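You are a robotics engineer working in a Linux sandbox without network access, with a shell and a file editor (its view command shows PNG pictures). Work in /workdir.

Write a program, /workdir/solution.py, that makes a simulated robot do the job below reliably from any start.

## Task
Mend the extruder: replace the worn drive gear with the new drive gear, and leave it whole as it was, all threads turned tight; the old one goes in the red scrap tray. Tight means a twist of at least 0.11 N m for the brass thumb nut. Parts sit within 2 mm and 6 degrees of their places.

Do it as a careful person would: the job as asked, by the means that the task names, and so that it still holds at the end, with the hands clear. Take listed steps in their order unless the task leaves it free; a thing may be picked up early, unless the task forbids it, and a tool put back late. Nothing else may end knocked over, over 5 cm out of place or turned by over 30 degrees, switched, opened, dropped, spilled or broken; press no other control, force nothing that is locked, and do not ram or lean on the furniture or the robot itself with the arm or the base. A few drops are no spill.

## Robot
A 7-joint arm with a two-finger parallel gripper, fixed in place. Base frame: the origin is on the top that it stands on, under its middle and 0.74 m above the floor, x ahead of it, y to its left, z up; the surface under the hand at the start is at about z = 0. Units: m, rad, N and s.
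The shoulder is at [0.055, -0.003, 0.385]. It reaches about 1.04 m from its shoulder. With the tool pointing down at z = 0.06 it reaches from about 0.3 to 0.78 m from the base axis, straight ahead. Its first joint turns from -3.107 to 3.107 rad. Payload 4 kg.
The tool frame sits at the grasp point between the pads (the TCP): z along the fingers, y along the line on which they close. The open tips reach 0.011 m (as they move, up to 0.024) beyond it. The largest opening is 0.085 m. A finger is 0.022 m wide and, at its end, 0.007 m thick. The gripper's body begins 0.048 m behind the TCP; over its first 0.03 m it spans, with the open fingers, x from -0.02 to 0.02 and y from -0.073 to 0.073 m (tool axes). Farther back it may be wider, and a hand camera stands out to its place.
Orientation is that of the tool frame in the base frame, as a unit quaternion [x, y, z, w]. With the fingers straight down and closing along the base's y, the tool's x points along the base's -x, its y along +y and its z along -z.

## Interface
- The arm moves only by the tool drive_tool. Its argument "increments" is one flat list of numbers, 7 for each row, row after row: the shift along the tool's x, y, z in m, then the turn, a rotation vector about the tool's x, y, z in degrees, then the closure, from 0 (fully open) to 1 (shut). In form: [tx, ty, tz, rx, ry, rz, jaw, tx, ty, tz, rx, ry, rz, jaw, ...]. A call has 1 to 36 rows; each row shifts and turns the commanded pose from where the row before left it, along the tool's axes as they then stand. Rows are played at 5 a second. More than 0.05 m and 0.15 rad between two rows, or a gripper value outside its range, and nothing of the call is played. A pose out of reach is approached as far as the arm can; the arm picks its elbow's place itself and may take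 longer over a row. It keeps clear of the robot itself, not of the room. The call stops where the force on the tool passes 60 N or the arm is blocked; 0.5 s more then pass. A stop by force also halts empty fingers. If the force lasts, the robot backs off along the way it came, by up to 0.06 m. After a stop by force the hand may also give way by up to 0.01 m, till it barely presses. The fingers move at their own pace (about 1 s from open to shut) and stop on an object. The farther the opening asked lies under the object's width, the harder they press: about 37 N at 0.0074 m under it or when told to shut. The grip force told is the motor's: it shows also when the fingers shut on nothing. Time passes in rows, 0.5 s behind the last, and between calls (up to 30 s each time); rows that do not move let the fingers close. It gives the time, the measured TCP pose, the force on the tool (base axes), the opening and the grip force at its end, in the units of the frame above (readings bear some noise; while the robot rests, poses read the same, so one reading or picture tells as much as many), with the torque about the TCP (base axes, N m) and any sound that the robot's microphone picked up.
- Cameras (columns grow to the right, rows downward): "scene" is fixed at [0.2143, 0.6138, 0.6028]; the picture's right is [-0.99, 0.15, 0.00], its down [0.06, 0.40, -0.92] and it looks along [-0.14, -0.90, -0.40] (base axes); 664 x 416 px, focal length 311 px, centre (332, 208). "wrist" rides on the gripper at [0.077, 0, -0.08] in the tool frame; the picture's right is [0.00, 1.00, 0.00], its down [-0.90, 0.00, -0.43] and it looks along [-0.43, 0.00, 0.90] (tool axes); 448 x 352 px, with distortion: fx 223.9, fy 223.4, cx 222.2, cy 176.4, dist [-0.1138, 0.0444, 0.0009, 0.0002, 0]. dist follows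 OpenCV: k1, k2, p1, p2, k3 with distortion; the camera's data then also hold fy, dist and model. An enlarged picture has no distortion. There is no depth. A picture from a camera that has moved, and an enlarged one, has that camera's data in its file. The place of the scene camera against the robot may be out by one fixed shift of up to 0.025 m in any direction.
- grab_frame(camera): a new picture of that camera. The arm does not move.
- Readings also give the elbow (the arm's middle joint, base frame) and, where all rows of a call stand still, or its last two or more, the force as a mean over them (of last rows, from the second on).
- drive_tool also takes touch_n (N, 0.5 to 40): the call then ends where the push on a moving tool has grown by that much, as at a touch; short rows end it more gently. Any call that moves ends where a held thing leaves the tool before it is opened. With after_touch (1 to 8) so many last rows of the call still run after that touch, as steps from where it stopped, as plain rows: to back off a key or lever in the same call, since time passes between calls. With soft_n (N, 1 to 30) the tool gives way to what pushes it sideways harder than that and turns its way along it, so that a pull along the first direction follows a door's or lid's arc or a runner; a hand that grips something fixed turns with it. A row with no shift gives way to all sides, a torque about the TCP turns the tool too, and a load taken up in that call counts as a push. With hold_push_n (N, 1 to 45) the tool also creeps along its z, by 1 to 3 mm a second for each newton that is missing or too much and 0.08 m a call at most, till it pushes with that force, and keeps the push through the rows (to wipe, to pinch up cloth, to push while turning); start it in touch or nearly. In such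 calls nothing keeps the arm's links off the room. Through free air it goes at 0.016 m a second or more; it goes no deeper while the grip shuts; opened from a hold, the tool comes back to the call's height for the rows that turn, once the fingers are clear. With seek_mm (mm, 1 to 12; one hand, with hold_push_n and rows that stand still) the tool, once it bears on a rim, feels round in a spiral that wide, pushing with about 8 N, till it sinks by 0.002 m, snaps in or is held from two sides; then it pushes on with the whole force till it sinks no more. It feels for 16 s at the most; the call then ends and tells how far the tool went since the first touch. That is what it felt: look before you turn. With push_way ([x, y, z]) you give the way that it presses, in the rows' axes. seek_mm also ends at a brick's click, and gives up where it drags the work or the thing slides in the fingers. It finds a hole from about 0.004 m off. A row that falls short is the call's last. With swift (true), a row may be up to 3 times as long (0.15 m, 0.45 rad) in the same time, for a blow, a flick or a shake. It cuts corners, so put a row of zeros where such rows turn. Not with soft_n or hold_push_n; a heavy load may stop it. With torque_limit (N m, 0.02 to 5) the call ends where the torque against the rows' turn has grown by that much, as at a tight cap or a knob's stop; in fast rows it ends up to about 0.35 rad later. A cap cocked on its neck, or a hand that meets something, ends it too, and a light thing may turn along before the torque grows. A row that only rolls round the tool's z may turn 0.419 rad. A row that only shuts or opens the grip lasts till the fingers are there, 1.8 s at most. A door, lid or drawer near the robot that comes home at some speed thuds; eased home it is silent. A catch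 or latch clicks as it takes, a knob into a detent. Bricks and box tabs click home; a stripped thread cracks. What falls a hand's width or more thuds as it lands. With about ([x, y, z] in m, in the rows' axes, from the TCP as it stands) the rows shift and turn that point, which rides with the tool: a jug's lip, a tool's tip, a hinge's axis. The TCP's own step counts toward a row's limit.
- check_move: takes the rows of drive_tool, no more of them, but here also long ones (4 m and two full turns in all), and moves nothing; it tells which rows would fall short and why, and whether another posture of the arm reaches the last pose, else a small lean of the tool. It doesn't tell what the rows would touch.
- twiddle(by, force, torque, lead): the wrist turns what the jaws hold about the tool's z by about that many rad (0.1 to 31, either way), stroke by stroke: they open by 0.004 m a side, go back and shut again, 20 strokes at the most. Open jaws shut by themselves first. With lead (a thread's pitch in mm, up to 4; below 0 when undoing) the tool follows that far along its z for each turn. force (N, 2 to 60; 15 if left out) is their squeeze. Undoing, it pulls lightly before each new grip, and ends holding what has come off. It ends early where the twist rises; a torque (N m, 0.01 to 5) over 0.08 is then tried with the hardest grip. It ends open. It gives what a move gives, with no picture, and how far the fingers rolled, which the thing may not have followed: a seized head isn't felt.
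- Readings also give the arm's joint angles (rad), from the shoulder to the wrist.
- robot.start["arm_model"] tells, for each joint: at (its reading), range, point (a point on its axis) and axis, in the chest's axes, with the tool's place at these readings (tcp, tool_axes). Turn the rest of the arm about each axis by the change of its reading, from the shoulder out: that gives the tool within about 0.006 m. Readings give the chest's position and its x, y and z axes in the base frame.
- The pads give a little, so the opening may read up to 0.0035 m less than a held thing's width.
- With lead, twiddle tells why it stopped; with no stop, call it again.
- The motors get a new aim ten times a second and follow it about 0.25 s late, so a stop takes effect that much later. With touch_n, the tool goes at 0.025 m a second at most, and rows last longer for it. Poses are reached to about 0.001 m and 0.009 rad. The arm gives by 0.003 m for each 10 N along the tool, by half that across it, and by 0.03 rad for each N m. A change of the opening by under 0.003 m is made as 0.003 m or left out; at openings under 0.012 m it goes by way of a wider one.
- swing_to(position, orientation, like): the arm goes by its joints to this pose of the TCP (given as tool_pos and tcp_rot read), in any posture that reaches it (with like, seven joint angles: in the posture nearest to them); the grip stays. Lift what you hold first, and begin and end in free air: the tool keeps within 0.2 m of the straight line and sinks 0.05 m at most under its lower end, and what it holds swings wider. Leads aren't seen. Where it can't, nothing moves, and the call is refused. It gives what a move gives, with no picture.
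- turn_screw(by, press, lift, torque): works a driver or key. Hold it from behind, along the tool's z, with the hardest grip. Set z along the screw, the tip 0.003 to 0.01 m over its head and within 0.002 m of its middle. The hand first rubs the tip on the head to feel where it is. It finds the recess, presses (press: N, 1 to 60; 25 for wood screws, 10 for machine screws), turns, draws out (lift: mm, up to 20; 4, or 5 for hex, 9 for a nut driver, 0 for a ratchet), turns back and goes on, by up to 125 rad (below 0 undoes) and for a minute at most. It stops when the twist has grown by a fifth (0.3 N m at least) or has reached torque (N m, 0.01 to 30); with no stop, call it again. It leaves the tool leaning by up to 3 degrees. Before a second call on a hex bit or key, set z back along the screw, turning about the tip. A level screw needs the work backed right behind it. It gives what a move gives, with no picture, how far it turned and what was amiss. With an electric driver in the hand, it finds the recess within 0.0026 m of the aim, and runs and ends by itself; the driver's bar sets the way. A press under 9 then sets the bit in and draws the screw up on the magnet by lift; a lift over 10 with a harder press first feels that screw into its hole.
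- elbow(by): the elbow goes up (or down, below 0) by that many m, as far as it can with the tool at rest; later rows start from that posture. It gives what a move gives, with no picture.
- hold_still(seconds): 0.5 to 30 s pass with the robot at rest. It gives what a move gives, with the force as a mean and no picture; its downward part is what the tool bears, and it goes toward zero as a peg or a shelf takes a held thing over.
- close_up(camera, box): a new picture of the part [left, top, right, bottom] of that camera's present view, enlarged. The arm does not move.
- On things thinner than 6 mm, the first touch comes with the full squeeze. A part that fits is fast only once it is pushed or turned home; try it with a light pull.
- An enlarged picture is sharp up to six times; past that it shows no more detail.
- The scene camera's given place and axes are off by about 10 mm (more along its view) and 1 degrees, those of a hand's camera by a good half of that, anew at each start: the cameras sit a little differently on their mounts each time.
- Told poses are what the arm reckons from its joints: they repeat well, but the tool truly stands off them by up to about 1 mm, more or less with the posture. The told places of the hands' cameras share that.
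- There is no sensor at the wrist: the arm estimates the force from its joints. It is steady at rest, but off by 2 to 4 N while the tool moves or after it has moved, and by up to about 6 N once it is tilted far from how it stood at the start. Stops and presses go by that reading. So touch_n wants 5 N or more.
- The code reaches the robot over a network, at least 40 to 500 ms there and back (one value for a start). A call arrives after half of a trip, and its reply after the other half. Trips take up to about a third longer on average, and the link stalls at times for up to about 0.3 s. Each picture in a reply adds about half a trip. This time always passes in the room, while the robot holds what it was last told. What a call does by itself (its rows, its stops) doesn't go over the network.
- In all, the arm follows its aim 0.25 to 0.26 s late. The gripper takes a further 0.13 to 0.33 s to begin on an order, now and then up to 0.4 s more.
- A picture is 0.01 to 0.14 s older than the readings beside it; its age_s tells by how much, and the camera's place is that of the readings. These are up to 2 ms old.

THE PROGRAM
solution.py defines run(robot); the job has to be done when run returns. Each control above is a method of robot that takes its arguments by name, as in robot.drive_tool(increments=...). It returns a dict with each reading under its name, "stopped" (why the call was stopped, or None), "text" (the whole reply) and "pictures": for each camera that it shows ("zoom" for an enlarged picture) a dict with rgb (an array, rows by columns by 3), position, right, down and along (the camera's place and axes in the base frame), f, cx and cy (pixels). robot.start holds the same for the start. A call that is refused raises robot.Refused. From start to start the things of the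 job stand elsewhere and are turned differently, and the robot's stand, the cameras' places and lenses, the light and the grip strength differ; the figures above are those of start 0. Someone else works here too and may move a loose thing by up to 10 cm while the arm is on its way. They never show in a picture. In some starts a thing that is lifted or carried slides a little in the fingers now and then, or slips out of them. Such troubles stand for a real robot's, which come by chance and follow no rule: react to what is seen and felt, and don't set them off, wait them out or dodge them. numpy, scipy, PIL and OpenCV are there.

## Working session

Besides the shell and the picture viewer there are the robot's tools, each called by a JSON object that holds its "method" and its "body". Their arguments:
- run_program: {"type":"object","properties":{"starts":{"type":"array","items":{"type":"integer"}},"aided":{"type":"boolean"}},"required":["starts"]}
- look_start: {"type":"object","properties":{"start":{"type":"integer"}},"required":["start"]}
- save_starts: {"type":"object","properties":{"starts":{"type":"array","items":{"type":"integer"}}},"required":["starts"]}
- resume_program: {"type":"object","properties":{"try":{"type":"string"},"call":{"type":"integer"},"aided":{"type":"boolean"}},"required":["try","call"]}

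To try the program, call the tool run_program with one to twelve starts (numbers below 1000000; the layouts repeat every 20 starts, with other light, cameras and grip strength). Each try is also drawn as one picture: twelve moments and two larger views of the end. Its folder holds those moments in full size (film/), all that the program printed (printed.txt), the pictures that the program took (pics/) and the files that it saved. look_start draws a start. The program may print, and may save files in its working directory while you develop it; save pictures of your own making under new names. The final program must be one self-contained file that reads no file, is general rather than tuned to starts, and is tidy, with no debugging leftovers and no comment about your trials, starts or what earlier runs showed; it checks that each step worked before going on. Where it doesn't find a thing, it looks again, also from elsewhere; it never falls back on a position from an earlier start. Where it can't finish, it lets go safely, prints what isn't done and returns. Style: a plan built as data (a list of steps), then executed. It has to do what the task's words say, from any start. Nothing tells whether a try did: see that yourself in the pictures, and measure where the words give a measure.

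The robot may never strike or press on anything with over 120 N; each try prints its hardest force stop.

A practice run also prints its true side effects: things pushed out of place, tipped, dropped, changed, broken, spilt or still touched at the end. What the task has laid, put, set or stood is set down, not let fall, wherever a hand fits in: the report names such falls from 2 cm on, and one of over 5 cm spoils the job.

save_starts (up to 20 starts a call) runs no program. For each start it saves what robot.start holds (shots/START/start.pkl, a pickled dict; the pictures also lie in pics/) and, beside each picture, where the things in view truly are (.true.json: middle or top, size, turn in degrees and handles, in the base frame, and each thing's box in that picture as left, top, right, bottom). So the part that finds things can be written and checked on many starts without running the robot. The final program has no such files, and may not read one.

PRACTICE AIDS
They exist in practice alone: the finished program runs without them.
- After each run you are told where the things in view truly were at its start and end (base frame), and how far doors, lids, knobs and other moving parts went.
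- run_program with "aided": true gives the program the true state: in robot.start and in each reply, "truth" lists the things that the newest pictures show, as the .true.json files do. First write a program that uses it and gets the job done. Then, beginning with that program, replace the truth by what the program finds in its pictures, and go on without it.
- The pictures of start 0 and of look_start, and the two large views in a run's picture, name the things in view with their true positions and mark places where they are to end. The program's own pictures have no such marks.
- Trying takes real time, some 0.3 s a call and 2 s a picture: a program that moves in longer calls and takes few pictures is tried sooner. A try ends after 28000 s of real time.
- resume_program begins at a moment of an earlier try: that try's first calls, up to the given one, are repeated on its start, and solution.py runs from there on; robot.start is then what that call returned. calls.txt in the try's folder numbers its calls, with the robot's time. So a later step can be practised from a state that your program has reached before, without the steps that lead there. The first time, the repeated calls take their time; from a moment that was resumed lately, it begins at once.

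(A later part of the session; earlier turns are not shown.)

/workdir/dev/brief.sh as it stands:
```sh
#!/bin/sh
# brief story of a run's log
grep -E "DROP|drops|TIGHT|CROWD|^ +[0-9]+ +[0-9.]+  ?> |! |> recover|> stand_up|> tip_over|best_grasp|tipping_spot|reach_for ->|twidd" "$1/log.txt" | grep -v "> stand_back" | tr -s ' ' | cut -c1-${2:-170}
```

```bash
cd /workdir && cat dev/harness.py; dev/brief.sh runs/020_start38 170; tail -40 runs/020_start38/log.txt | cut -c1-220
```

```text
# ======================= development harness =======================
import pickle, time, traceback, functools
np.set_printoptions(precision=1, suppress=True, linewidth=200)
_S = dict(t=0.0, n=0, truth=[], depth=0, job=None, fits=[])
def _log(*a):
    with open('log.txt', 'a') as f: print(f"{_S['n']:4d} {_S['t']:6.1f} " + ' ' * _S['depth'], *a, file=f)
def _E(p):
    j = _S['job']
    return (np.asarray(p) if j.origin is None else about_z(j.yaw).T @ (np.asarray(p) - j.origin)) * 1000
_SHORT = {'brass thumb nut': 'nut', 'extruder fan': 'fan', 'extruder heat sink': 'sink', 'worn drive gear': 'worn', 'new drive gear': 'new', 'red scrap tray': 'tray'}
def _truths():
    return [(_SHORT[t['name']], np.array([*t['centre'][:2], t['foot_top_z'][1]]), t['yaw'], t['tilt']) for t in _S['truth'] if t['name'] in _SHORT and 'centre' in t]
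def _near(p):
    T = _truths()
    if not T: return ''
    n, c, y, tl = min(T, key=lambda t: np.linalg.norm(t[1] - p))
    return f"true {n} {_E(c)} yaw {(y - np.degrees(_S['job'].yaw) + 180) % 360 - 180:.0f} tilt {tl}"
def _fmt(x):
    if isinstance(x, Part): return x.name
    if isinstance(x, Pose): return f"<{_E(x.position)} {np.degrees(wrap(heading(x.axes) - _S['job'].yaw)):.1f} s{x.score:.2f}>"
    if isinstance(x, Shape): return [k for k, v in globals().items() if v is x][0]
    if isinstance(x, np.ndarray): return str(_E(x)) if x.shape == (3,) else '.'
    if isinstance(x, (float, np.floating)): return f'{x:.4g}'
    if isinstance(x, (tuple, list)): return '(' + ','.join(map(_fmt, x)) + ')'
    if isinstance(x, (Bench, View)): return '.'
    return str(x)
class _Rec:
    def __init__(s, r): s._r = r; s.start = r.start; s.Refused = r.Refused
    def __getattr__(s, name):
        def call(**kw):
            r = getattr(s._r, name)(**kw); _S['n'] += 1; _S['t'] = r.get('time_s', _S['t'])
            if r.get('pictures') and 'truth' in r: _S['truth'] = r['truth']
            if name == 'grab_frame': _log('frame', ' '.join(f"{n}({','.join(str(int(round(v))) for v in _E(c))}{'/%d' % tl if tl else ''})" for n, c, y, tl in _truths()))
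            elif name not in ('close_up', 'check_move'):
                known = ('time_s', 'tool_pos', 'tcp_rot', 'wrist_force', 'torque', 'gripper_width', 'gripper_force', 'joint angles', 'elbow', 'chest position', 'chest axes', "joints allow a turn about the tool's z of", 'mean force')
                extra = [l[:60] if "row's line" in l else l[:300] for l in r['text'].split('\n') if l.split(':')[0] not in known]
                R = Rotation.from_quat(r['tcp_rot']).as_matrix()
                _log(f"~{name[:5]} {len(kw.get('increments', [])) // 7} {[k for k in kw if k.endswith(('_n', '_mm'))] or ''} p={_E(r['tool_pos'])} y={np.degrees(heading(R) - _S['job'].yaw) % 360:.1f} F={r['wrist_force']} Tz={r['torque'][2]} w={r['gripper_width'] * 1000:.1f} g={r['gripper_force']} j3={r['joint angles'][2]:.2f}", extra or '')
            return r
        return call
def _wrap(cls, name, enter=True):
    f = getattr(cls, name)
    @functools.wraps(f)
    def g(self, *a, **k):
        if cls is Job: _S['job'] = self
        head = f"{name}({', '.join(map(_fmt, a))})"
        if enter: _log('>', head)
        _S['depth'] += 1
        try: r = f(self, *a, **k)
        except BaseException as e:
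            _S['depth'] -= 1; _log('!', name, repr(e)); raise
        _S['depth'] -= 1
        if r is not None or not enter: _log('=', head if not enter else name, '->', _fmt(r), _near(r.position) if isinstance(r, Pose) else '')
        if name in ('check_grip', 'pick_up', 'take') and a[0].hold is not None:
            _log('  hold', a[0].hold.position * 1000, 'lean %.1f' % np.degrees(np.arcsin(a[0].hold.axes[0, 2])), _fmt(self.held_pose(a[0])), _near(self.held_pose(a[0]).position))
        if name == 'look_at' and r: _log('  now', _fmt(a[0].stance), _fmt(a[0].pose), _near(a[0].pose.position))
        if name == 'calibrate': _log('  mount', self.arm.mount * 1000, self.origin * 1000, np.degrees(self.yaw))
        return r
    setattr(cls, name, g)
for _n in [n for n, v in vars(Job).items() if callable(v) and not n.startswith('_') and n not in ('at', 'tool', 'local', 'others', 'seated', 'rise', 'travel', 'bench', 'hand_room', 'held_pose', 'rolls', 'carry_out', 'fitting_axes', 'look_for', 'note_hold', 'look_again', 'best_spot', 'is_part', 'let_go')]:
    _wrap(Job, _n, _n not in ('look_at', 'on_seat', 'nut_top', 'free_spot', 'tipping_spot', 'best_grasp', 'suspects', 'look_for_cover', 'take', 'check_grip', 'in_reach'))
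_search = View.search
def _search2(self, shape, guess, reach, spread=np.pi):
    r = _search(self, shape, guess, reach, spread)
    self.n = _S['n']; arm = _S['job'].arm
    _S['fits'].append(dict(n=_S['n'], shape=_fmt(shape), guess=(guess.position, guess.axes), reach=reach, spread=spread, out=(r.position, r.axes, r.score), mount=arm.mount.copy(), truth=_truths(), tool=(arm.position, arm.axes), held=arm.held_width, E=(_S['job'].origin, _S['job'].yaw), pic={k: v for k, v in self.picture.items() if k != 'rgb'}))
    _log('  search', _fmt(shape), _fmt(r))
    return r
View.search = _search2
PLAN = [(t, getattr(Job, s.__name__), n) for t, s, n in PLAN]
_run = run
def run(robot):
    try: _run(_Rec(robot))
    except BaseException:
        _log(traceback.format_exc()); print(traceback.format_exc()[-120:])
    finally:
        pickle.dump(_S['fits'], open('fits.pkl', 'wb'))
 0 0.0 > find_extruder()
 9 10.9 > calibrate()
 25 27.9 > find(new gear)
 29 32.0 > take_off(front nut)
 60 146.1 > take_off(rear nut)
 91 259.4 > take_off(fan)
 95 262.3 TIGHT [-63. -53.7 0. ] 226.63508428507197
 109 282.3 > take_off(heat sink)
 113 284.5 TIGHT [ 64.4 -52.8 0. ] 304.81651284694544
 127 306.8 > scrap(worn gear)
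 145 329.8 > find(fan)
 149 332.9 > pick_up(front nut)
 154 335.8 = best_grasp(front nut, ., ()) -> (3.142,0) 
 162 347.9 = reach_for -> True 
 169 354.2 CROWD front nut fan [-31.1 -76.3 0. ] [-62.5 -53.4 0. ]
 170 358.1 > set_down(front nut, [-31.1 -76.3 0. ], 5.652)
 174 365.1 > find(heat sink)
 178 369.3 > pick_up(rear nut)
 183 374.5 = best_grasp(rear nut, ., ()) -> (4.363,0) 
 191 386.2 = reach_for -> True 
 198 392.6 CROWD rear nut heat sink [ 34.4 -77. 0. ] [ 63. -52.2 0. ]
 199 394.1 > set_down(rear nut, [ 34.4 -77. 0. ], 3.858)
 203 401.2 > put_on(new gear)
 208 403.7 = best_grasp(new gear, ., ()) -> (5.411,0) 
 217 418.0 = reach_for -> True 
 229 435.9 > put_on(heat sink)
 234 438.6 = best_grasp(heat sink, ., ()) -> (5.316,0) 
 259 479.1 = reach_for -> True 
 271 497.9 > put_on(fan)
 276 500.6 = best_grasp(fan, ., ()) -> (3.958,0) 
 300 534.8 = reach_for -> True 
 312 551.0 > screw_on(rear nut)
 317 554.4 = best_grasp(rear nut, ., ()) -> (4.363,0) 
 326 568.3 = reach_for -> True 
 355 659.9 ! strokes Unfinished("the nut's stroke was stopped (stopped in row 2: the force on the tool passed its limit at 60 N (the readings are from after the stop); th
 355 659.9 ! run_down Unfinished("the nut's stroke was stopped (stopped in row 2: the force on the tool passed its limit at 60 N (the readings are from after the stop); t
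 355 659.9 ! screw_on Unfinished("the nut's stroke was stopped (stopped in row 2: the force on the tool passed its limit at 60 N (the readings are from after the stop); t
 355 659.9 > withdraw()
 336  597.7    > is_seated(rear nut)
 337  598.6     ~drive 2  p=[ 18.9  15.7 136. ] y=180.0 F=[-0.9, 0.0, 0.9] Tz=0.04 w=25.7 g=0.1 j3=0.22 
 338  599.6     ~drive 2  p=[ 18.8  15.8 136.1] y=180.7 F=[-1.0, 0.3, 0.5] Tz=0.1 w=60.4 g=0.2 j3=0.22 
 339  599.6        search NUT <[14.3 15.8 99.1] 3.4 s1.34>
 339  599.6     = on_seat(rear nut, 0.006) -> <[15.5 15.9 97.3] 3.4 s1.34> true nut [16.3 15.1 98. ] yaw 70 tilt 0
 339  599.6    = is_seated -> True 
 339  599.6   > over_nut(rear nut)
 340  601.3    ~drive 4  p=[ 18.1  15.8 136. ] y=160.7 F=[-0.7, -0.2, -0.7] Tz=0.03 w=25.7 g=0.0 j3=0.31 
 341  602.0    ~drive 1  p=[ 18.5  16.4 121.9] y=160.7 F=[-0.5, -0.3, 1.4] Tz=-0.05 w=25.7 g=0.0 j3=0.29 
 341  602.0    > reach_down([ 15.5  15.5 110.5])
 342  602.8     ~drive 1  p=[ 18.4  16.3 122.3] y=160.8 F=[-0.4, -0.2, 1.5] Tz=-0.05 w=25.7 g=0.1 j3=0.29 
 343  604.6     ~drive 6 ['touch_n'] p=[ 18.9  15.9 108.2] y=160.8 F=[-2.0, -0.3, 5.3] Tz=0.03 w=25.7 g=0.0 j3=0.27 
 343  604.6    = reach_down -> True 
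 344  605.5    ~drive 2  p=[ 18.9  16.  108.2] y=160.8 F=[-1.9, -0.4, 5.2] Tz=0.02 w=25.7 g=0.0 j3=0.27 
 345  605.5       search NUT <[14.7 16.2 98. ] 3.3 s0.93>
 345  605.5    = on_seat(rear nut, 0.013) -> <[15.6 15.9 96.8] 3.3 s0.93> true nut [16.3 15.1 98. ] yaw 70 tilt 0
 345  605.5   = nut_top(rear nut) -> 0.09682 
 345  605.5   > run_down(rear nut)
 346  606.8     ~drive 2  p=[ 18.9  16.  108.2] y=160.8 F=[-2.0, -0.4, 5.2] Tz=0.03 w=25.7 g=0.1 j3=0.27 
 347  606.8        search NUT <[14.6 16.2 98. ] 3.3 s0.94>
 347  606.8     = on_seat(rear nut, 0.013) -> <[15.6 15.9 96.7] 3.3 s0.94> true nut [16.3 15.1 98. ] yaw 70 tilt 0
 347  606.8    = nut_top(rear nut) -> 0.09671 
 347  606.8    > strokes(5, -1, 0.0015)
 348  618.3     ~drive 32  p=[ 18.4  16.2 108.1] y=161.2 F=[-0.1, -1.5, 8.1] Tz=0.1 w=25.1 g=0.3 j3=0.27 
 349  629.8     ~drive 32  p=[ 18.8  16.3 107.9] y=161.1 F=[0.6, -1.4, 6.4] Tz=0.0 w=25.7 g=0.0 j3=0.26 
 350  635.7     ~drive 16  p=[ 17.5  16.6 108. ] y=161.4 F=[3.4, -1.6, 6.4] Tz=0.1 w=25.7 g=0.1 j3=0.27 
 351  636.7     ~drive 2  p=[ 17.6  16.8 108.1] y=161.4 F=[3.4, -1.8, 6.6] Tz=0.11 w=25.7 g=0.0 j3=0.27 
 352  636.7        search NUT <[14.4 16.  97.1] 11.0 s1.09>
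 352  636.7     = on_seat(rear nut, 0.013) -> <[15.5 15.7 95.5] 11.0 s1.09> true nut [16.3 15.1 96. ] yaw 77 tilt 0
 352  636.7    = nut_top(rear nut) -> 0.09554 
 352  636.7    > strokes(5, -1, 0)
 353  648.1     ~drive 28  p=[ 17.4  17.1 108.1] y=160.9 F=[2.4, -2.6, 7.0] Tz=0.21 w=25.1 g=0.0 j3=0.28 
 354  658.7     ~drive 28  p=[ 18.4  16.  108.3] y=161.1 F=[2.3, -1.7, 7.0] Tz=-0.04 w=24.8 g=0.3 j3=0.26 
 355  659.9     ~drive 14  p=[ 18.5  15.8 108.6] y=184.5 F=[-1.0, -0.9, 0.6] Tz=0.21 w=24.8 g=0.1 j3=0.16 ['stops so far: 1, the hardest at 60 N', 'stopped in row 2: the force on the tool passed its limit at 60 N (the re
 355  659.9    ! strokes Unfinished("the nut's stroke was stopped (stopped in row 2: the force on the tool passed its limit at 60 N (the readings are from after the stop); the commanded pose is now the measured one)")
 355  659.9   ! run_down Unfinished("the nut's stroke was stopped (stopped in row 2: the force on the tool passed its limit at 60 N (the readings are from after the stop); the commanded pose is now the measured one)")
 355  659.9  ! screw_on Unfinished("the nut's stroke was stopped (stopped in row 2: the force on the tool passed its limit at 60 N (the readings are from after the stop); the commanded pose is now the measured one)")
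 355  659.9  > withdraw()
 356  660.8   ~drive 2  p=[ 18.1  15.2 140.5] y=184.2 F=[0.1, -2.2, 0.5] Tz=0.14 w=24.8 g=0.0 j3=0.18 ['stops so far: 1, the hardest at 60 N']
 357  662.4   ~drive 4  p=[ -0.4 -81.4 250.4] y=180.1 F=[-1.1, -0.1, 1.4] Tz=0.07 w=24.8 g=0.0 j3=0.26 ['stops so far: 1, the hardest at 60 N']
```

```bash
cd /workdir && ls runs/020_start38 runs/020_start38/film; grep -n "stopped in row" runs/0{13,14,15,16,17,18,19,20}*/log.txt | grep "60 N" | cut -c1-260; sed -n '1,400p' runs/020_start38/calls.txt | tail -14 | cut -c1-300
```

```text
runs/020_start38:
calls.txt
film
film.png
fits.pkl
log.txt
pics
printed.txt
solution.py

runs/020_start38/film:
00_0s.png
01_22s.png
02_53s.png
03_86s.png
04_131s.png
05_178s.png
06_233s.png
07_290s.png
08_362s.png
09_426s.png
10_531s.png
11_662s.png
runs/019_start27/log.txt:429: 231  421.0     ~drive 2  p=[ 38.8 -80.   34.9] y=301.8 F=[-2.7, -0.9, 4.1] Tz=-0.17 w=0.0 g=0.0 j3=-0.23 ['stops so far: 1, the hardest at 60 N', 'stopped in row 1: the force on the tool passed its limit at 60 N (the readings are 
runs/019_start27/log.txt:478: 254  453.4    ~drive 20 ['touch_n'] p=[-0.1 -0.6 87.8] y=270.0 F=[-0.9, 0.2, 1.7] Tz=-0.09 w=40.0 g=35.9 j3=0.06 ['stops so far: 1, the hardest at 60 N', 'stopped in row 20: the force on the tool changed by as much ']
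runs/019_start27/log.txt:534: 280  484.3    ~drive 15 ['touch_n'] p=[ -0.1   0.1 103.3] y=180.2 F=[-1.0, -1.6, 0.6] Tz=0.04 w=40.0 g=36.3 j3=0.19 ['stops so far: 1, the hardest at 60 N', 'stopped in row 15: the force on the tool changed by as much ']
runs/019_start27/log.txt:590: 305  509.2     ~drive 10 ['touch_n'] p=[ 15.7  15.6 115.4] y=180.2 F=[-1.9, 1.4, 1.7] Tz=-0.1 w=17.6 g=36.5 j3=0.17 ['stops so far: 1, the hardest at 60 N', 'stopped in row 7: the force on the tool changed by as much a']
runs/019_start27/log.txt:682: 351  634.3     ~drive 5  p=[ -3.1 -54.5 139.3] y=191.9 F=[-1.7, 2.2, -0.9] Tz=0.11 w=0.0 g=29.2 j3=0.16 ['heard: thud', 'stops so far: 1, the hardest at 60 N', 'stopped in row 3: the held thing left the tool; the commanded pose is
runs/019_start27/log.txt:747: 381  666.5     ~drive 14 ['touch_n'] p=[  17.5 -108.    26.7] y=180.0 F=[-3.1, -0.4, -0.3] Tz=-0.11 w=17.6 g=37.0 j3=0.16 ['stops so far: 1, the hardest at 60 N', 'stopped in row 10: the force on the tool changed by as much ']
runs/019_start27/log.txt:812: 411  694.3     ~drive 10 ['touch_n'] p=[-14.5 -15.9 122.2] y=179.9 F=[-1.9, -1.2, 1.3] Tz=0.07 w=17.6 g=37.2 j3=0.18 ['stops so far: 1, the hardest at 60 N', 'stopped in row 4: the force on the tool changed by as much a']
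runs/019_start27/log.txt:813: 412  698.3     ~drive 4 ['hold_push_n', 'seek_mm'] p=[-15.4 -15.5 111.1] y=179.9 F=[-2.1, -0.3, 1.0] Tz=-0.02 w=17.6 g=36.7 j3=0.18 ['the tool went since the first touch: [0.0007, -0.0002, -0.011]', 'stops so far: 1, the hardest a
runs/019_start27/log.txt:869: 443  729.9     ~drive 14 ['touch_n'] p=[  0.1 -89.6  26.1] y=190.0 F=[-2.2, 0.9, 1.7] Tz=-0.07 w=18.0 g=36.9 j3=0.13 ['stops so far: 1, the hardest at 60 N', 'stopped in row 10: the force on the tool changed by as much ']
runs/019_start27/log.txt:879: 452  747.2     ~drive 18 ['touch_n'] p=[ 23.1 -85.5  20.9] y=189.6 F=[-0.5, -1.1, 1.1] Tz=0.0 w=18.0 g=36.5 j3=0.58 ['stops so far: 1, the hardest at 60 N', 'stopped in row 16: the force on the tool changed by as much ']
runs/019_start27/log.txt:889: 461  766.7     ~drive 20 ['touch_n'] p=[ 18.6 -87.   21.1] y=189.9 F=[-2.2, 0.2, 3.1] Tz=-0.31 w=17.6 g=36.9 j3=0.56 ['stops so far: 1, the hardest at 60 N', 'stopped in row 19: the force on the tool changed by as much ']
runs/019_start27/log.txt:953: 491  798.0     ~drive 10 ['touch_n'] p=[-15.7 -15.5 115.2] y=180.2 F=[-2.9, 0.4, 1.9] Tz=-0.04 w=17.6 g=36.4 j3=0.18 ['stops so far: 1, the hardest at 60 N', 'stopped in row 7: the force on the tool changed by as much a']
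runs/020_start38/log.txt:646: 355  659.9     ~drive 14  p=[ 18.5  15.8 108.6] y=184.5 F=[-1.0, -0.9, 0.6] Tz=0.21 w=24.8 g=0.1 j3=0.16 ['stops so far: 1, the hardest at 60 N', 'stopped in row 2: the force on the tool passed its limit at 60 N (the readings are 
runs/020_start38/log.txt:647: 355  659.9    ! strokes Unfinished("the nut's stroke was stopped (stopped in row 2: the force on the tool passed its limit at 60 N (the readings are from after the stop); the commanded pose is now the measured one)")
runs/020_start38/log.txt:648: 355  659.9   ! run_down Unfinished("the nut's stroke was stopped (stopped in row 2: the force on the tool passed its limit at 60 N (the readings are from after the stop); the commanded pose is now the measured one)")
runs/020_start38/log.txt:649: 355  659.9  ! screw_on Unfinished("the nut's stroke was stopped (stopped in row 2: the force on the tool passed its limit at 60 N (the readings are from after the stop); the commanded pose is now the measured one)")
runs/020_start39/log.txt:594: 321  584.7     ~drive 2  p=[ -5.  -93.8  34.4] y=259.5 F=[-1.4, 1.0, 1.1] Tz=0.1 w=0.4 g=1.1 j3=-0.06 ['stops so far: 1, the hardest at 60 N', 'stopped in row 1: the force on the tool passed its limit at 60 N (the readings are fro
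runs/020_start39/log.txt:715: 376  675.6      ~drive 9 ['touch_n'] p=[ 57.  -64.2  27.8] y=321.0 F=[-0.6, 0.0, 2.0] Tz=-0.01 w=56.1 g=0.9 j3=-0.24 ['stops so far: 1, the hardest at 60 N', 'stopped in row 9: the force on the tool changed by as much a']
runs/020_start39/log.txt:718: 379  680.1      ~drive 9 ['touch_n'] p=[ 59.8 -67.1  27.6] y=321.1 F=[-0.4, 1.1, 0.2] Tz=0.19 w=56.1 g=0.1 j3=-0.23 ['stops so far: 1, the hardest at 60 N', 'stopped in row 9: the force on the tool changed by as much a']
runs/020_start39/log.txt:779: 410  725.1    ~drive 15 ['touch_n'] p=[-0.4 -0.4 99. ] y=270.0 F=[-0.8, 0.5, 1.6] Tz=0.24 w=39.9 g=41.7 j3=-0.04 ['stops so far: 1, the hardest at 60 N', 'stopped in row 15: the force on the tool changed by as much ']
runs/020_start39/log.txt:836: 436  758.9     ~drive 10 ['touch_n'] p=[ 18.1  14.7 122. ] y=180.2 F=[-0.5, 1.3, 0.0] Tz=0.19 w=17.6 g=43.0 j3=0.23 ['stops so far: 1, the hardest at 60 N', 'stopped in row 4: the force on the tool changed by as much a']
runs/020_start39/log.txt:837: 437  765.0     ~drive 4 ['hold_push_n', 'seek_mm'] p=[ 15.8  15.8 115.3] y=179.9 F=[-0.9, -0.6, -0.6] Tz=0.14 w=17.6 g=42.9 j3=0.23 ['the tool went since the first touch: [-0.0008, -0.0021, -0.0068]', 'stops so far: 1, the hardest
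runs/020_start39/log.txt:936: 488  919.9     ~drive 10 ['touch_n'] p=[-13.9 -16.4 122. ] y=180.1 F=[-2.5, 0.2, 1.0] Tz=0.12 w=17.6 g=43.0 j3=0.25 ['stops so far: 1, the hardest at 60 N', 'stopped in row 4: the force on the tool changed by as much a']
runs/020_start39/log.txt:937: 489  924.2     ~drive 4 ['hold_push_n', 'seek_mm'] p=[-15.2 -15.5 115.1] y=180.2 F=[-1.1, 0.6, 0.7] Tz=0.25 w=17.6 g=42.6 j3=0.25 ['the tool went since the first touch: [-0.0007, -0.0015, -0.0067]', 'stops so far: 1, the hardest a
344 605.5 s drive_tool
345 605.6 s close_up
346 606.8 s drive_tool
347 606.8 s close_up
348 618.3 s drive_tool
349 629.8 s drive_tool
350 635.7 s drive_tool
351 636.7 s drive_tool
352 636.8 s close_up
353 648.1 s drive_tool
354 658.7 s drive_tool
355 659.9 s drive_tool
356 660.8 s drive_tool
357 662.4 s drive_tool
```

```bash
cd /workdir && dev/brief.sh runs/020_start39 150; grep -n -B14 -A8 "hardest at 60" runs/020_start39/log.txt | head -40 | cut -c1-250
```

```text
 0 0.0 > find_extruder()
 12 15.8 > calibrate()
 28 36.3 > find(new gear)
 32 40.8 > take_off(front nut)
 63 162.0 > take_off(rear nut)
 94 280.6 > take_off(fan)
 98 283.1 TIGHT [ 64.5 -57.1 0. ] 321.0461311602341
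 113 308.6 > take_off(heat sink)
 117 313.0 TIGHT [ 2.7 -84.1 0. ] 258.1085502036706
 131 336.1 > scrap(worn gear)
 149 360.5 > find(fan)
 153 363.9 > pick_up(front nut)
 158 367.2 = best_grasp(front nut, ., ()) -> (3.84,0) 
 167 381.9 = reach_for -> True 
 174 388.3 CROWD front nut fan [ 44. -88.2 0. ] [ 63.2 -56.7 0. ]
 175 390.4 > set_down(front nut, [ 44. -88.2 0. ], 4.165)
 179 397.9 > find(heat sink)
 183 400.6 > pick_up(rear nut)
 188 406.5 = best_grasp(rear nut, ., ()) -> (3.491,0) 
 196 420.2 = reach_for -> True 
 203 427.5 CROWD rear nut heat sink [-39.3 -83.6 0. ] [ -1.8 -82.3 0. ]
 204 429.9 > set_down(rear nut, [-39.3 -83.6 0. ], 3.175)
 208 437.4 > put_on(new gear)
 213 439.9 = best_grasp(new gear, ., ()) -> (3.665,0) 
 222 454.5 = reach_for -> True 
 226 460.1 ! insert Slipped()
 226 460.1 ! put_on Slipped()
 226 460.1 > recover(new gear)
 241 469.3 = best_grasp(new gear, ., ()) -> (3.665,0) 
 250 489.0 = reach_for -> True 
 263 505.7 > stand_up(new gear)
 269 508.4 > put_on(new gear)
 276 513.6 = best_grasp(new gear, ., ()) -> (4.014,0) 
 285 530.4 = reach_for -> True 
 297 547.2 > put_on(heat sink)
 302 550.3 = best_grasp(heat sink, ., ()) -> (4.53,0) 
 320 583.1 = reach_for -> True 
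 328 591.5 = best_grasp(heat sink, ., (4.53)) -> (4.491,0) 
 336 609.4 = reach_for -> True 
 348 629.5 > put_on(fan)
 353 632.5 = best_grasp(fan, ., ()) -> (5.601,0) 
 362 649.6 = reach_for -> True 
 370 660.5 = best_grasp(fan, ., (5.601)) -> (5.602,0) 
 385 686.8 = reach_for -> True 
 393 696.9 = best_grasp(fan, ., (5.601,5.602)) -> (4.051,0) 
 402 712.1 = reach_for -> True 
 414 731.1 > screw_on(rear nut)
 419 734.6 = best_grasp(rear nut, ., ()) -> (3.665,0) 
 428 748.9 = reach_for -> True 
 466 890.4 > screw_on(front nut)
 472 895.0 = best_grasp(front nut, ., ()) -> (4.014,0) 
 480 908.6 = reach_for -> True 
 518 1047.7 > tighten(rear nut)
 525 1068.3 ~twidd 0 p=[ 15.8 15.4 109.9] y=253.5 F=[-0.1, -0.8, -1.5] Tz=0.09 w=26.5 g=0.1 j3=-0.08 ['stops so far: 1, the hardest at 60 N', 'fingers
 525 1068.3 > tighten(front nut)
 532 1090.8 ~twidd 0 p=[-15.3 -15.4 110. ] y=252.5 F=[0.6, -1.5, -1.1] Tz=0.08 w=27.5 g=0.1 j3=-0.14 ['stops so far: 1, the hardest at 60 N', 'fingers
 532 1090.8 > inspect()
 537 1094.7 > withdraw()
580- 311  571.9      ~drive 9 ['touch_n'] p=[ -3.1 -86.8  27.8] y=259.5 F=[-0.4, -1.2, 1.4] Tz=0.06 w=56.1 g=0.2 j3=-0.06 ['stopped in row 9: the force on the tool changed by as much a']
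581- 312  572.8      ~drive 1  p=[ -2.5 -86.3  49.6] y=259.5 F=[0.6, -1.0, -1.8] Tz=-0.04 w=56.1 g=0.1 j3=-0.07 
582- 313  573.7      ~drive 1  p=[ -1.2 -78.1  48.9] y=259.5 F=[0.9, 0.7, -1.4] Tz=0.16 w=56.1 g=0.1 j3=-0.07 
583- 314  576.4      ~drive 9 ['touch_n'] p=[ -1.7 -78.5  27.9] y=259.5 F=[-0.6, 1.4, 3.0] Tz=0.23 w=56.1 g=0.0 j3=-0.06 ['stopped in row 9: the force on the tool changed by as much a']
584- 315  577.2      ~drive 1  p=[ -0.8 -78.5  49.1] y=259.5 F=[0.9, 2.4, -0.5] Tz=-0.03 w=56.1 g=0.2 j3=-0.07 
585- 316  578.1      ~drive 1  p=[ -3.2 -90.2  49.5] y=259.5 F=[-1.3, 2.5, 1.4] Tz=-0.02 w=56.1 g=0.1 j3=-0.07 
586- 317  580.6      ~drive 9 ['touch_n'] p=[ -4.3 -90.5  27.5] y=259.5 F=[-2.0, 1.0, 6.3] Tz=0.14 w=56.5 g=1.7 j3=-0.06 
587- 317  580.6     = reach_down -> True 
588- 318  581.7     ~drive 2  p=[ -4.6 -90.4  27.4] y=259.5 F=[-2.0, 0.8, 6.4] Tz=0.16 w=56.5 g=0.8 j3=-0.06 
589- 319  581.7        search SINK <[ -1.9 -81.8   9.9] 79.7 s1.11>
590- 319  581.7     = look_at(heat sink, [ -1.8 -82.6   0. ], 0.003, (SINK)) -> True 
591- 319  581.7       now SINK <[ -2.1 -82.9  11. ] 79.7 s1.11> true sink [ -1.6 -82.6  11. ] yaw 79 tilt 0
592- 320  583.1     ~drive 1  p=[ -3.9 -90.6  27.5] y=259.4 F=[-2.2, 0.8, 6.8] Tz=0.07 w=56.5 g=1.7 j3=-0.05 
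593- 320  583.1    = reach_for -> True 
594: 321  584.7     ~drive 2  p=[ -5.  -93.8  34.4] y=259.5 F=[-1.4, 1.0, 1.1] Tz=0.1 w=0.4 g=1.1 j3=-0.06 ['stops so far: 1, the hardest at 60 N', 'stopped in row 1: the force on the tool passed its limit at 60 N (the readings are from after the sto
595: 322  586.8     ~drive 2  p=[ -5.1 -93.5  33.6] y=259.5 F=[-0.4, -0.2, 1.2] Tz=-0.06 w=52.1 g=0.0 j3=-0.06 ['stops so far: 1, the hardest at 60 N']
596- 322  586.8    = take(heat sink, <[ -2.1 -82.9  11. ] 79.7 s1.11>) -> False 
597- 322  586.8      hold [ 1.2  0.  13.5] lean -0.2 <[ -5.5 -94.8  20.1] 79.5 s0.00> true sink [ -1.6 -82.6  11. ] yaw 79 tilt 0
598- 322  586.8    > find(heat sink, 0)
599- 322  586.8     > stand_back((0,-0.09,0.22,215))
600: 323  588.6      ~drive 6  p=[ -5.6 -94.  139.7] y=259.6 F=[-1.6, 0.6, -2.5] Tz=-0.04 w=52.1 g=0.1 j3=-0.07 ['stops so far: 1, the hardest at 60 N']
601: 324  590.5      ~drive 6  p=[ -0.9 -90.  219. ] y=215.0 F=[0.5, 1.3, -0.1] Tz=-0.01 w=84.8 g=0.0 j3=0.13 ['stops so far: 1, the hardest at 60 N']
602: 325  591.5      ~swing 0  p=[  0.  -90.2 220.6] y=215.3 F=[-0.4, 0.4, -0.6] Tz=-0.06 w=84.8 g=0.1 j3=0.10 ['stops so far: 1, the hardest at 60 N']
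603- 326  591.5      frame new(0,-1,62) sink(0,-86,11) fan(63,-58,10) nut(44,-89,9) nut(-48,-85,9) worn(-141,-111,18) tray(-140,-111,20)
604- 326  591.5     = stand_back -> . 
605- 326  591.5     = suspects(heat sink, .) -> ([ -2.1 -82.9   0. ],[-42.3 -85.    0. ],[ 230.6 -122.     0. ]) 
606- 327  591.5        search SINK <[  0.7 -85.    9.2] 77.3 s1.03>
607- 327  591.5     = look_at(heat sink, [ -2.1 -82.9   0. ], 0.017, (SINK)) -> True 
608- 327  591.5       now SINK <[  0.3 -85.4  11. ] 77.3 s1.03> true sink [  0.4 -85.6  11. ] yaw 77 tilt 0
609- 327  591.5    = find -> . 
610- 328  591.5     = in_reach([  0.3 -85.4   0. ], 4.491, (0)) -> True 
611- 328  591.5    = best_grasp(heat sink, ., (4.53)) -> (4.491,0) 
612- 328  591.5    > reach_for(heat sink, 4.491, 0)
613: 329  597.5     ~drive 7  p=[  0.2 -85.3 139.9] y=257.3 F=[-0.7, 2.0, 0.9] Tz=0.0 w=61.9 g=0.1 j3=-0.08 ['stops so far: 1, the hardest at 60 N']
614- 330  597.5        search SINK <[  0.1 -84.8   9.9] 77.3 s1.10>
615- 330  597.5     = look_at(heat sink, [  0.3 -85.4   0. ], 0.012, (SINK)) -> True 
616- 330  597.5       now SINK <[  0.  -85.2  11. ] 77.3 s1.10> true sink [  0.4 -85.6  11. ] yaw 77 tilt 0
617: 331  604.3     ~drive 4 ['touch_n'] p=[  0.1 -84.8  49.6] y=257.2 F=[-0.2, -0.2, 0.9] Tz=0.14 w=56.1 g=0.1 j3=-0.07 ['stops so far: 1, the hardest at 60 N']
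618- 332  604.3        search SINK <[  0.1 -85.1   9.9] 77.4 s1.14>
619- 332  604.3     = look_at(heat sink, [  0.  -85.2   0. ], 0.005, (SINK)) -> True 
```

```bash
cd /workdir && sed -n 575,622p runs/020_start38/log.txt | cut -c1-330
```

```text
 317  554.4      = in_reach([ 32.6 -78.2   0. ], 4.363, (0)) -> True 
 317  554.4     = best_grasp(rear nut, ., ()) -> (4.363,0) 
 317  554.4     > reach_for(rear nut, 4.363, 0)
 318  557.2      ~drive 6  p=[ 32.7 -78.1 139.9] y=249.9 F=[1.0, -0.3, 1.4] Tz=0.19 w=34.7 g=0.1 j3=-0.08 
 319  557.2         search NUT <[ 32.3 -79.5  12.9] -3.4 s1.18>
 319  557.2      = look_at(rear nut, [ 32.6 -78.2   0. ], 0.012, (NUT)) -> True 
 319  557.2        now NUT <[ 32.7 -78.1   9. ] -9.0 s1.18> true nut [ 33.5 -78.9   9. ] yaw 135 tilt 0
 320  562.1      ~drive 4 ['touch_n'] p=[ 32.3 -77.5  51.4] y=249.7 F=[0.6, -0.5, 0.7] Tz=0.17 w=28.7 g=0.1 j3=-0.07 
 321  562.1         search NUT <[ 32.8 -77.8   8.5] -3.7 s1.09>
 321  562.1      = look_at(rear nut, [ 32.7 -78.1   0. ], 0.005, (NUT)) -> True 
 321  562.1        now NUT <[ 32.8 -78.    9. ] -9.0 s1.09> true nut [ 33.5 -78.9   9. ] yaw 135 tilt 0
 321  562.1      > reach_down([ 32.8 -78.   26.5], 0.004)
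 322  563.1       ~drive 1  p=[ 32.3 -77.6  51.7] y=249.7 F=[0.5, -0.4, 0.7] Tz=0.17 w=28.7 g=0.1 j3=-0.07 
 323  565.5       ~drive 9 ['touch_n'] p=[ 32.3 -77.7  26.4] y=249.7 F=[1.0, 0.8, 2.0] Tz=0.21 w=28.7 g=0.1 j3=-0.06 
 323  565.5      = reach_down -> True 
 324  567.2      ~drive 2  p=[ 32.3 -77.7  26.7] y=249.7 F=[1.0, 0.8, 1.9] Tz=0.21 w=28.7 g=0.0 j3=-0.06 
 325  567.2         search NUT <[ 33.1 -78.    8.7] -21.2 s1.24>
 325  567.2      = look_at(rear nut, [ 32.8 -78.    0. ], 0.003, (NUT)) -> True 
 325  567.2        now NUT <[ 33.  -78.2   9. ] -9.0 s1.24> true nut [ 33.5 -78.9   9. ] yaw 135 tilt 0
 326  568.3      ~drive 1  p=[ 33.5 -78.3  26.6] y=249.7 F=[0.8, 1.0, 2.4] Tz=0.16 w=28.7 g=0.0 j3=-0.06 
 326  568.3     = reach_for -> True 
 327  569.8      ~drive 2  p=[ 33.4 -78.2  26.6] y=249.7 F=[0.6, 1.0, 2.5] Tz=0.16 w=18.2 g=44.6 j3=-0.06 
 328  569.8        search NUT <[ 32.8 -77.7   8.7] -21.2 s1.21>
 328  569.8     = take(rear nut, <[ 33.  -78.2   9. ] -9.0 s1.24>) -> True 
 328  569.8       hold [ 0.   0.6 17.6] lean -0.1 <[ 32.8 -77.9   9. ] -9.0 s0.00> true nut [ 33.5 -78.9   9. ] yaw 135 tilt 0
 328  569.8      hold [ 0.   0.6 17.6] lean -0.1 <[ 32.8 -77.9   9. ] -9.0 s0.00> true nut [ 33.5 -78.9   9. ] yaw 135 tilt 0
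 328  569.8    > insert(rear nut)
 329  571.9     ~drive 6  p=[ 33.3 -78.5 139.8] y=249.7 F=[-0.6, 0.6, -0.3] Tz=-0.03 w=18.2 g=44.6 j3=-0.09 
 330  574.5     ~drive 10  p=[ 15.1  14.8 140.1] y=180.0 F=[0.4, 0.6, 1.2] Tz=0.09 w=18.2 g=44.6 j3=0.23 
 331  575.6     ~drive 3  p=[ 15.9  15.6 130.5] y=180.0 F=[0.9, -0.5, 0.1] Tz=0.0 w=18.2 g=45.1 j3=0.22 
 332  575.6        search NUT <[ 14.4  15.9 113.7] -91.3 s0.99>
 332  575.6     = check_grip(rear nut) -> None 
 332  575.6       hold [ 1.8  0.3 16.5] lean -0.1 <[ 14.2  15.9 114. ] -78.8 s0.00> true nut [ 16.3  15.1 113. ] yaw 65 tilt 0
 333  577.0     ~drive 2  p=[ 17.4  15.9 124.1] y=180.0 F=[-0.3, -1.0, 0.7] Tz=0.07 w=18.2 g=44.5 j3=0.21 
 334  578.3     ~drive 10 ['touch_n'] p=[ 16.9  15.6 121.9] y=180.0 F=[0.2, -2.2, 1.1] Tz=0.14 w=18.2 g=44.9 j3=0.21 ['stopped in row 4: the force on the tool changed by as much a']
 335  595.9     ~drive 4 ['hold_push_n', 'seek_mm'] p=[ 16.1  15.3 114.3] y=179.3 F=[3.2, -1.0, 9.7] Tz=0.04 w=17.5 g=44.4 j3=0.20 ['the tool went since the first touch: [0.0001, 0.0, -0.001]']
 335  595.9    = insert -> True 
 336  597.7    ~drive 2  p=[ 16.2  15.3 114.2] y=179.2 F=[0.1, -0.3, 2.0] Tz=0.04 w=25.7 g=0.0 j3=0.20 
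 336  597.7    > is_seated(rear nut)
 337  598.6     ~drive 2  p=[ 18.9  15.7 136. ] y=180.0 F=[-0.9, 0.0, 0.9] Tz=0.04 w=25.7 g=0.1 j3=0.22 
 338  599.6     ~drive 2  p=[ 18.8  15.8 136.1] y=180.7 F=[-1.0, 0.3, 0.5] Tz=0.1 w=60.4 g=0.2 j3=0.22 
 339  599.6        search NUT <[14.3 15.8 99.1] 3.4 s1.34>
 339  599.6     = on_seat(rear nut, 0.006) -> <[15.5 15.9 97.3] 3.4 s1.34> true nut [16.3 15.1 98. ] yaw 70 tilt 0
 339  599.6    = is_seated -> True 
 339  599.6   > over_nut(rear nut)
 340  601.3    ~drive 4  p=[ 18.1  15.8 136. ] y=160.7 F=[-0.7, -0.2, -0.7] Tz=0.03 w=25.7 g=0.0 j3=0.31 
 341  602.0    ~drive 1  p=[ 18.5  16.4 121.9] y=160.7 F=[-0.5, -0.3, 1.4] Tz=-0.05 w=25.7 g=0.0 j3=0.29 
 341  602.0    > reach_down([ 15.5  15.5 110.5])
```

```bash
cd /workdir && dev/brief.sh runs/020_start37 150; tail -75 runs/020_start37/log.txt | cut -c1-200
```

```text
 0 0.0 > find_extruder()
 12 18.0 > calibrate()
 28 43.0 > find(new gear)
 32 48.3 > take_off(front nut)
 63 176.6 > take_off(rear nut)
 94 300.4 > take_off(fan)
 98 303.6 TIGHT [ 15. -89.3 0. ] 275.0564615593043
 112 330.1 > take_off(heat sink)
 116 333.7 TIGHT [-53.3 -68.1 0. ] 215.4393849389548
 130 358.8 > scrap(worn gear)
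 148 385.8 > find(fan)
 152 390.0 > pick_up(front nut)
 157 394.4 = best_grasp(front nut, ., ()) -> (2.793,0) 
 165 410.3 = reach_for -> True 
 172 419.3 CROWD front nut fan [ 51.3 -84.1 0. ] [ 15.3 -88.4 0. ]
 173 422.1 > set_down(front nut, [ 51.3 -84.1 0. ], 3.26)
 177 430.4 > find(heat sink)
 181 433.7 > pick_up(rear nut)
 186 440.2 = best_grasp(rear nut, ., ()) -> (3.665,0) 
 195 457.6 = reach_for -> True 
 202 465.0 CROWD rear nut heat sink [ -44.3 -103.5 0. ] [-51.7 -67.7 0. ]
 203 468.9 > set_down(rear nut, [ -44.3 -103.5 0. ], 4.918)
 207 476.4 > put_on(new gear)
 212 480.2 = best_grasp(new gear, ., ()) -> (3.665,0) 
 221 497.1 = reach_for -> True 
 233 516.0 > put_on(heat sink)
 238 519.8 = best_grasp(heat sink, ., ()) -> (3.752,0) 
 259 561.7 = reach_for -> True 
 286 592.7 ! park Unfinished('there is no room for the heat sink')
 286 592.7 ! put_on Unfinished('there is no room for the heat sink')
 286 592.7 > withdraw()
 310 620.8 ! park Unfinished('there is no room for the heat sink')
 310 620.8 ! withdraw Unfinished('there is no room for the heat sink')
 265  569.6     frame new(1,-1,62) sink(-5,-95,208) fan(16,-90,10) nut(53,-85,9) nut(-44,-105,9) worn(-140,-111,18) tray(-140,-111,20)
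 265  569.6    = stand_back -> . 
 266  569.6     = in_reach([-108.   -6.    0.], 3.142, (0.001772)) -> True 
 266  569.6    = free_spot(heat sink, .) -> ([-108.   -6.    0.],3.142) 
 267  572.9    ~drive 6  p=[-108.8   -5.7  139.7] y=179.7 F=[1.1, -0.1, -0.5] Tz=-0.13 w=39.9 g=39.6 j3=0.27 
 268  572.9    frame new(1,-1,62) sink(-115,-7,127) fan(16,-90,10) nut(-44,-105,9) worn(-140,-111,18) tray(-140,-111,20)
 268  572.9    > stand_back()
 269  575.4     ~drive 5  p=[  0.7 -90.1 220.2] y=215.2 F=[0.5, -0.1, -0.4] Tz=-0.16 w=39.9 g=39.8 j3=0.11 
 270  576.5     ~swing 0  p=[  0.3 -89.9 219.7] y=215.1 F=[0.3, -0.7, -0.1] Tz=-0.16 w=39.9 g=39.7 j3=0.11 
 271  576.5     frame new(1,-1,62) sink(-5,-94,207/5) fan(16,-90,10) nut(53,-85,9) nut(-44,-105,9) worn(-140,-111,18) tray(-140,-111,20)
 271  576.5    = stand_back -> . 
 272  576.5     = in_reach([-108.   -6.    0.], 3.142, (0.001772)) -> True 
 272  576.5    = free_spot(heat sink, .) -> ([-108.   -6.    0.],3.142) 
 273  579.7    ~drive 6  p=[-108.4   -6.1  139.5] y=180.2 F=[1.6, 0.4, 0.6] Tz=-0.08 w=39.9 g=39.9 j3=0.25 
 274  579.7    frame new(1,-1,62) sink(-115,-7,127/5) fan(16,-90,10) nut(-44,-105,9) worn(-140,-111,18) tray(-140,-111,20)
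 274  579.7    > stand_back()
 275  582.2     ~drive 5  p=[  0.3 -89.5 220.3] y=214.9 F=[0.0, -1.3, -0.6] Tz=-0.09 w=39.9 g=40.2 j3=0.12 
 276  583.3     ~swing 0  p=[  0.5 -90.1 220.3] y=214.9 F=[0.4, -0.2, -0.3] Tz=-0.17 w=39.9 g=40.1 j3=0.12 
 277  583.3     frame new(1,-1,62) sink(-5,-95,208/5) fan(16,-90,10) nut(53,-85,9) nut(-44,-105,9) worn(-140,-111,18) tray(-140,-111,20)
 277  583.3    = stand_back -> . 
 278  583.3     = in_reach([-108.  -18.    0.], 3.927, (0.001772)) -> True 
 278  583.3    = free_spot(heat sink, .) -> ([-108.  -18.    0.],3.927) 
 279  586.2    ~drive 5  p=[-107.6  -18.1  139.9] y=225.0 F=[1.3, 1.7, 0.5] Tz=-0.01 w=39.9 g=39.5 j3=0.07 
 280  586.2    frame sink(-112,-24,127/5) fan(16,-90,10) nut(53,-85,9) nut(-44,-105,9) worn(-140,-111,18) tray(-140,-111,20)
 280  586.2    > stand_back()
 281  588.5     ~drive 4  p=[  0.5 -89.3 220.7] y=215.0 F=[0.3, -0.5, -0.7] Tz=-0.19 w=39.9 g=39.6 j3=0.13 
 282  589.6     ~swing 0  p=[  0.  -89.5 220.2] y=215.0 F=[1.0, 0.0, -1.2] Tz=-0.17 w=39.9 g=40.2 j3=0.13 
 283  589.6     frame new(1,-1,62) sink(-5,-94,208/5) fan(16,-90,10) nut(53,-85,9) nut(-44,-105,9) worn(-140,-111,18) tray(-140,-111,20)
 283  589.6    = stand_back -> . 
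 284  589.6     = in_reach([-108.   -6.    0.], 3.142, (0.001772)) -> True 
 284  589.6    = free_spot(heat sink, .) -> ([-108.   -6.    0.],3.142) 
 285  592.7    ~drive 6  p=[-108.    -6.1  140. ] y=180.0 F=[0.8, -0.5, 1.4] Tz=-0.16 w=39.9 g=39.6 j3=0.26 
 286  592.7    frame new(1,-1,62) sink(-115,-7,127/5) fan(16,-90,10) nut(-44,-105,9) worn(-140,-111,18) tray(-140,-111,20)
 286  592.7   ! park Unfinished('there is no room for the heat sink')
 286  592.7  ! put_on Unfinished('there is no room for the heat sink')
 286  592.7  > withdraw()
 286  592.7   > park(heat sink)
 286  592.7    > stand_back()
 287  595.3     ~drive 5  p=[  0.3 -89.3 220.1] y=215.2 F=[-0.1, 0.1, -0.5] Tz=-0.11 w=39.9 g=40.0 j3=0.11 
 288  596.3     ~swing 0  p=[ -0.1 -89.6 219.9] y=215.1 F=[0.3, 0.3, 0.2] Tz=-0.14 w=39.9 g=40.1 j3=0.10 
 289  596.3     frame new(1,-1,62) sink(-5,-94,207/5) fan(16,-90,10) nut(53,-85,9) nut(-44,-105,9) worn(-140,-111,18) tray(-140,-111,20)
 289  596.3    = stand_back -> . 
 290  596.3     = in_reach([-108.   -6.    0.], 3.142, (0.001772)) -> True 
 290  596.3    = free_spot(heat sink, .) -> ([-108.   -6.    0.],3.142) 
 291  599.6    ~drive 6  p=[-108.    -6.1  140. ] y=180.1 F=[1.8, 0.5, -0.7] Tz=-0.12 w=39.9 g=40.0 j3=0.24 
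 292  599.6    frame new(1,-1,62) sink(-115,-6,127/5) fan(16,-90,10) nut(-44,-105,9) worn(-140,-111,18) tray(-140,-111,20)
 292  599.6    > stand_back()
 293  602.3     ~drive 5  p=[  0.7 -90.7 220.1] y=215.0 F=[1.6, 1.0, 0.9] Tz=-0.21 w=39.9 g=39.9 j3=0.12 
 294  603.3     ~swing 0  p=[  0.2 -90.4 220. ] y=215.0 F=[1.5, 1.0, 0.8] Tz=-0.19 w=39.9 g=40.1 j3=0.12 
 295  603.3     frame new(1,-1,62) sink(-5,-95,208/5) fan(16,-90,10) nut(53,-85,9) nut(-44,-105,9) worn(-140,-111,18) tray(-140,-111,20)
 295  603.3    = stand_back -> . 
 296  603.3     = in_reach([-108.  -18.    0.], 3.927, (0.001772)) -> True 
 296  603.3    = free_spot(heat sink, .) -> ([-108.  -18.    0.],3.927) 
 297  606.2    ~drive 5  p=[-108.1  -17.8  139.7] y=225.0 F=[2.1, -0.3, -0.5] Tz=-0.12 w=39.9 g=39.8 j3=0.06 
 298  606.2    frame sink(-112,-24,127/5) fan(16,-90,10) nut(53,-85,9) nut(-44,-105,9) worn(-140,-111,18) tray(-140,-111,20)
 298  606.2    > stand_back()
 299  609.3     ~drive 4  p=[ -0.4 -89.9 220. ] y=215.0 F=[2.1, 0.0, 0.2] Tz=-0.09 w=39.9 g=39.9 j3=0.13 
 300  611.1     ~swing 0  p=[ -0.5 -89.9 220. ] y=215.0 F=[2.1, 0.1, 0.3] Tz=-0.09 w=39.9 g=40.2 j3=0.13 
 301  611.1     frame new(1,-1,62) sink(-6,-94,208/5) fan(16,-90,10) nut(53,-85,9) nut(-44,-105,9) worn(-140,-111,18) tray(-140,-111,20)
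 301  611.1    = stand_back -> . 
 302  611.1     = in_reach([-108.  -18.    0.], 3.927, (0.001772)) -> True 
 302  611.1    = free_spot(heat sink, .) -> ([-108.  -18.    0.],3.927) 
 303  614.0    ~drive 5  p=[-107.9  -17.8  140.1] y=225.0 F=[0.7, 0.3, -0.1] Tz=-0.07 w=39.9 g=39.8 j3=0.07 
 304  614.0    frame sink(-112,-24,127/5) fan(16,-90,10) nut(53,-85,9) nut(-44,-105,9) worn(-140,-111,18) tray(-140,-111,20)
 304  614.0    > stand_back()
 305  616.3     ~drive 4  p=[  0.8 -89.6 219.5] y=215.1 F=[0.9, -0.6, -1.9] Tz=-0.12 w=39.9 g=40.3 j3=0.13 
 306  617.5     ~swing 0  p=[  0.2 -89.5 219.9] y=215.2 F=[1.0, -1.5, -0.2] Tz=-0.07 w=39.9 g=39.8 j3=0.10 
 307  617.5     frame new(1,-1,62) sink(-5,-94,208/5) fan(16,-90,10) nut(53,-85,9) nut(-44,-105,9) worn(-140,-111,18) tray(-140,-111,20)
 307  617.5    = stand_back -> . 
 308  617.5     = in_reach([-108.   -6.    0.], 3.142, (0.001772)) -> True 
 308  617.5    = free_spot(heat sink, .) -> ([-108.   -6.    0.],3.142) 
 309  620.8    ~drive 6  p=[-107.9   -5.7  139.6] y=179.8 F=[1.4, 0.3, -0.2] Tz=-0.15 w=39.9 g=40.2 j3=0.25 
 310  620.8    frame new(1,-1,62) sink(-114,-7,127/5) fan(16,-90,10) nut(-44,-105,9) worn(-140,-111,18) tray(-140,-111,20)
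 310  620.8   ! park Unfinished('there is no room for the heat sink')
 310  620.8  ! withdraw Unfinished('there is no room for the heat sink')
```

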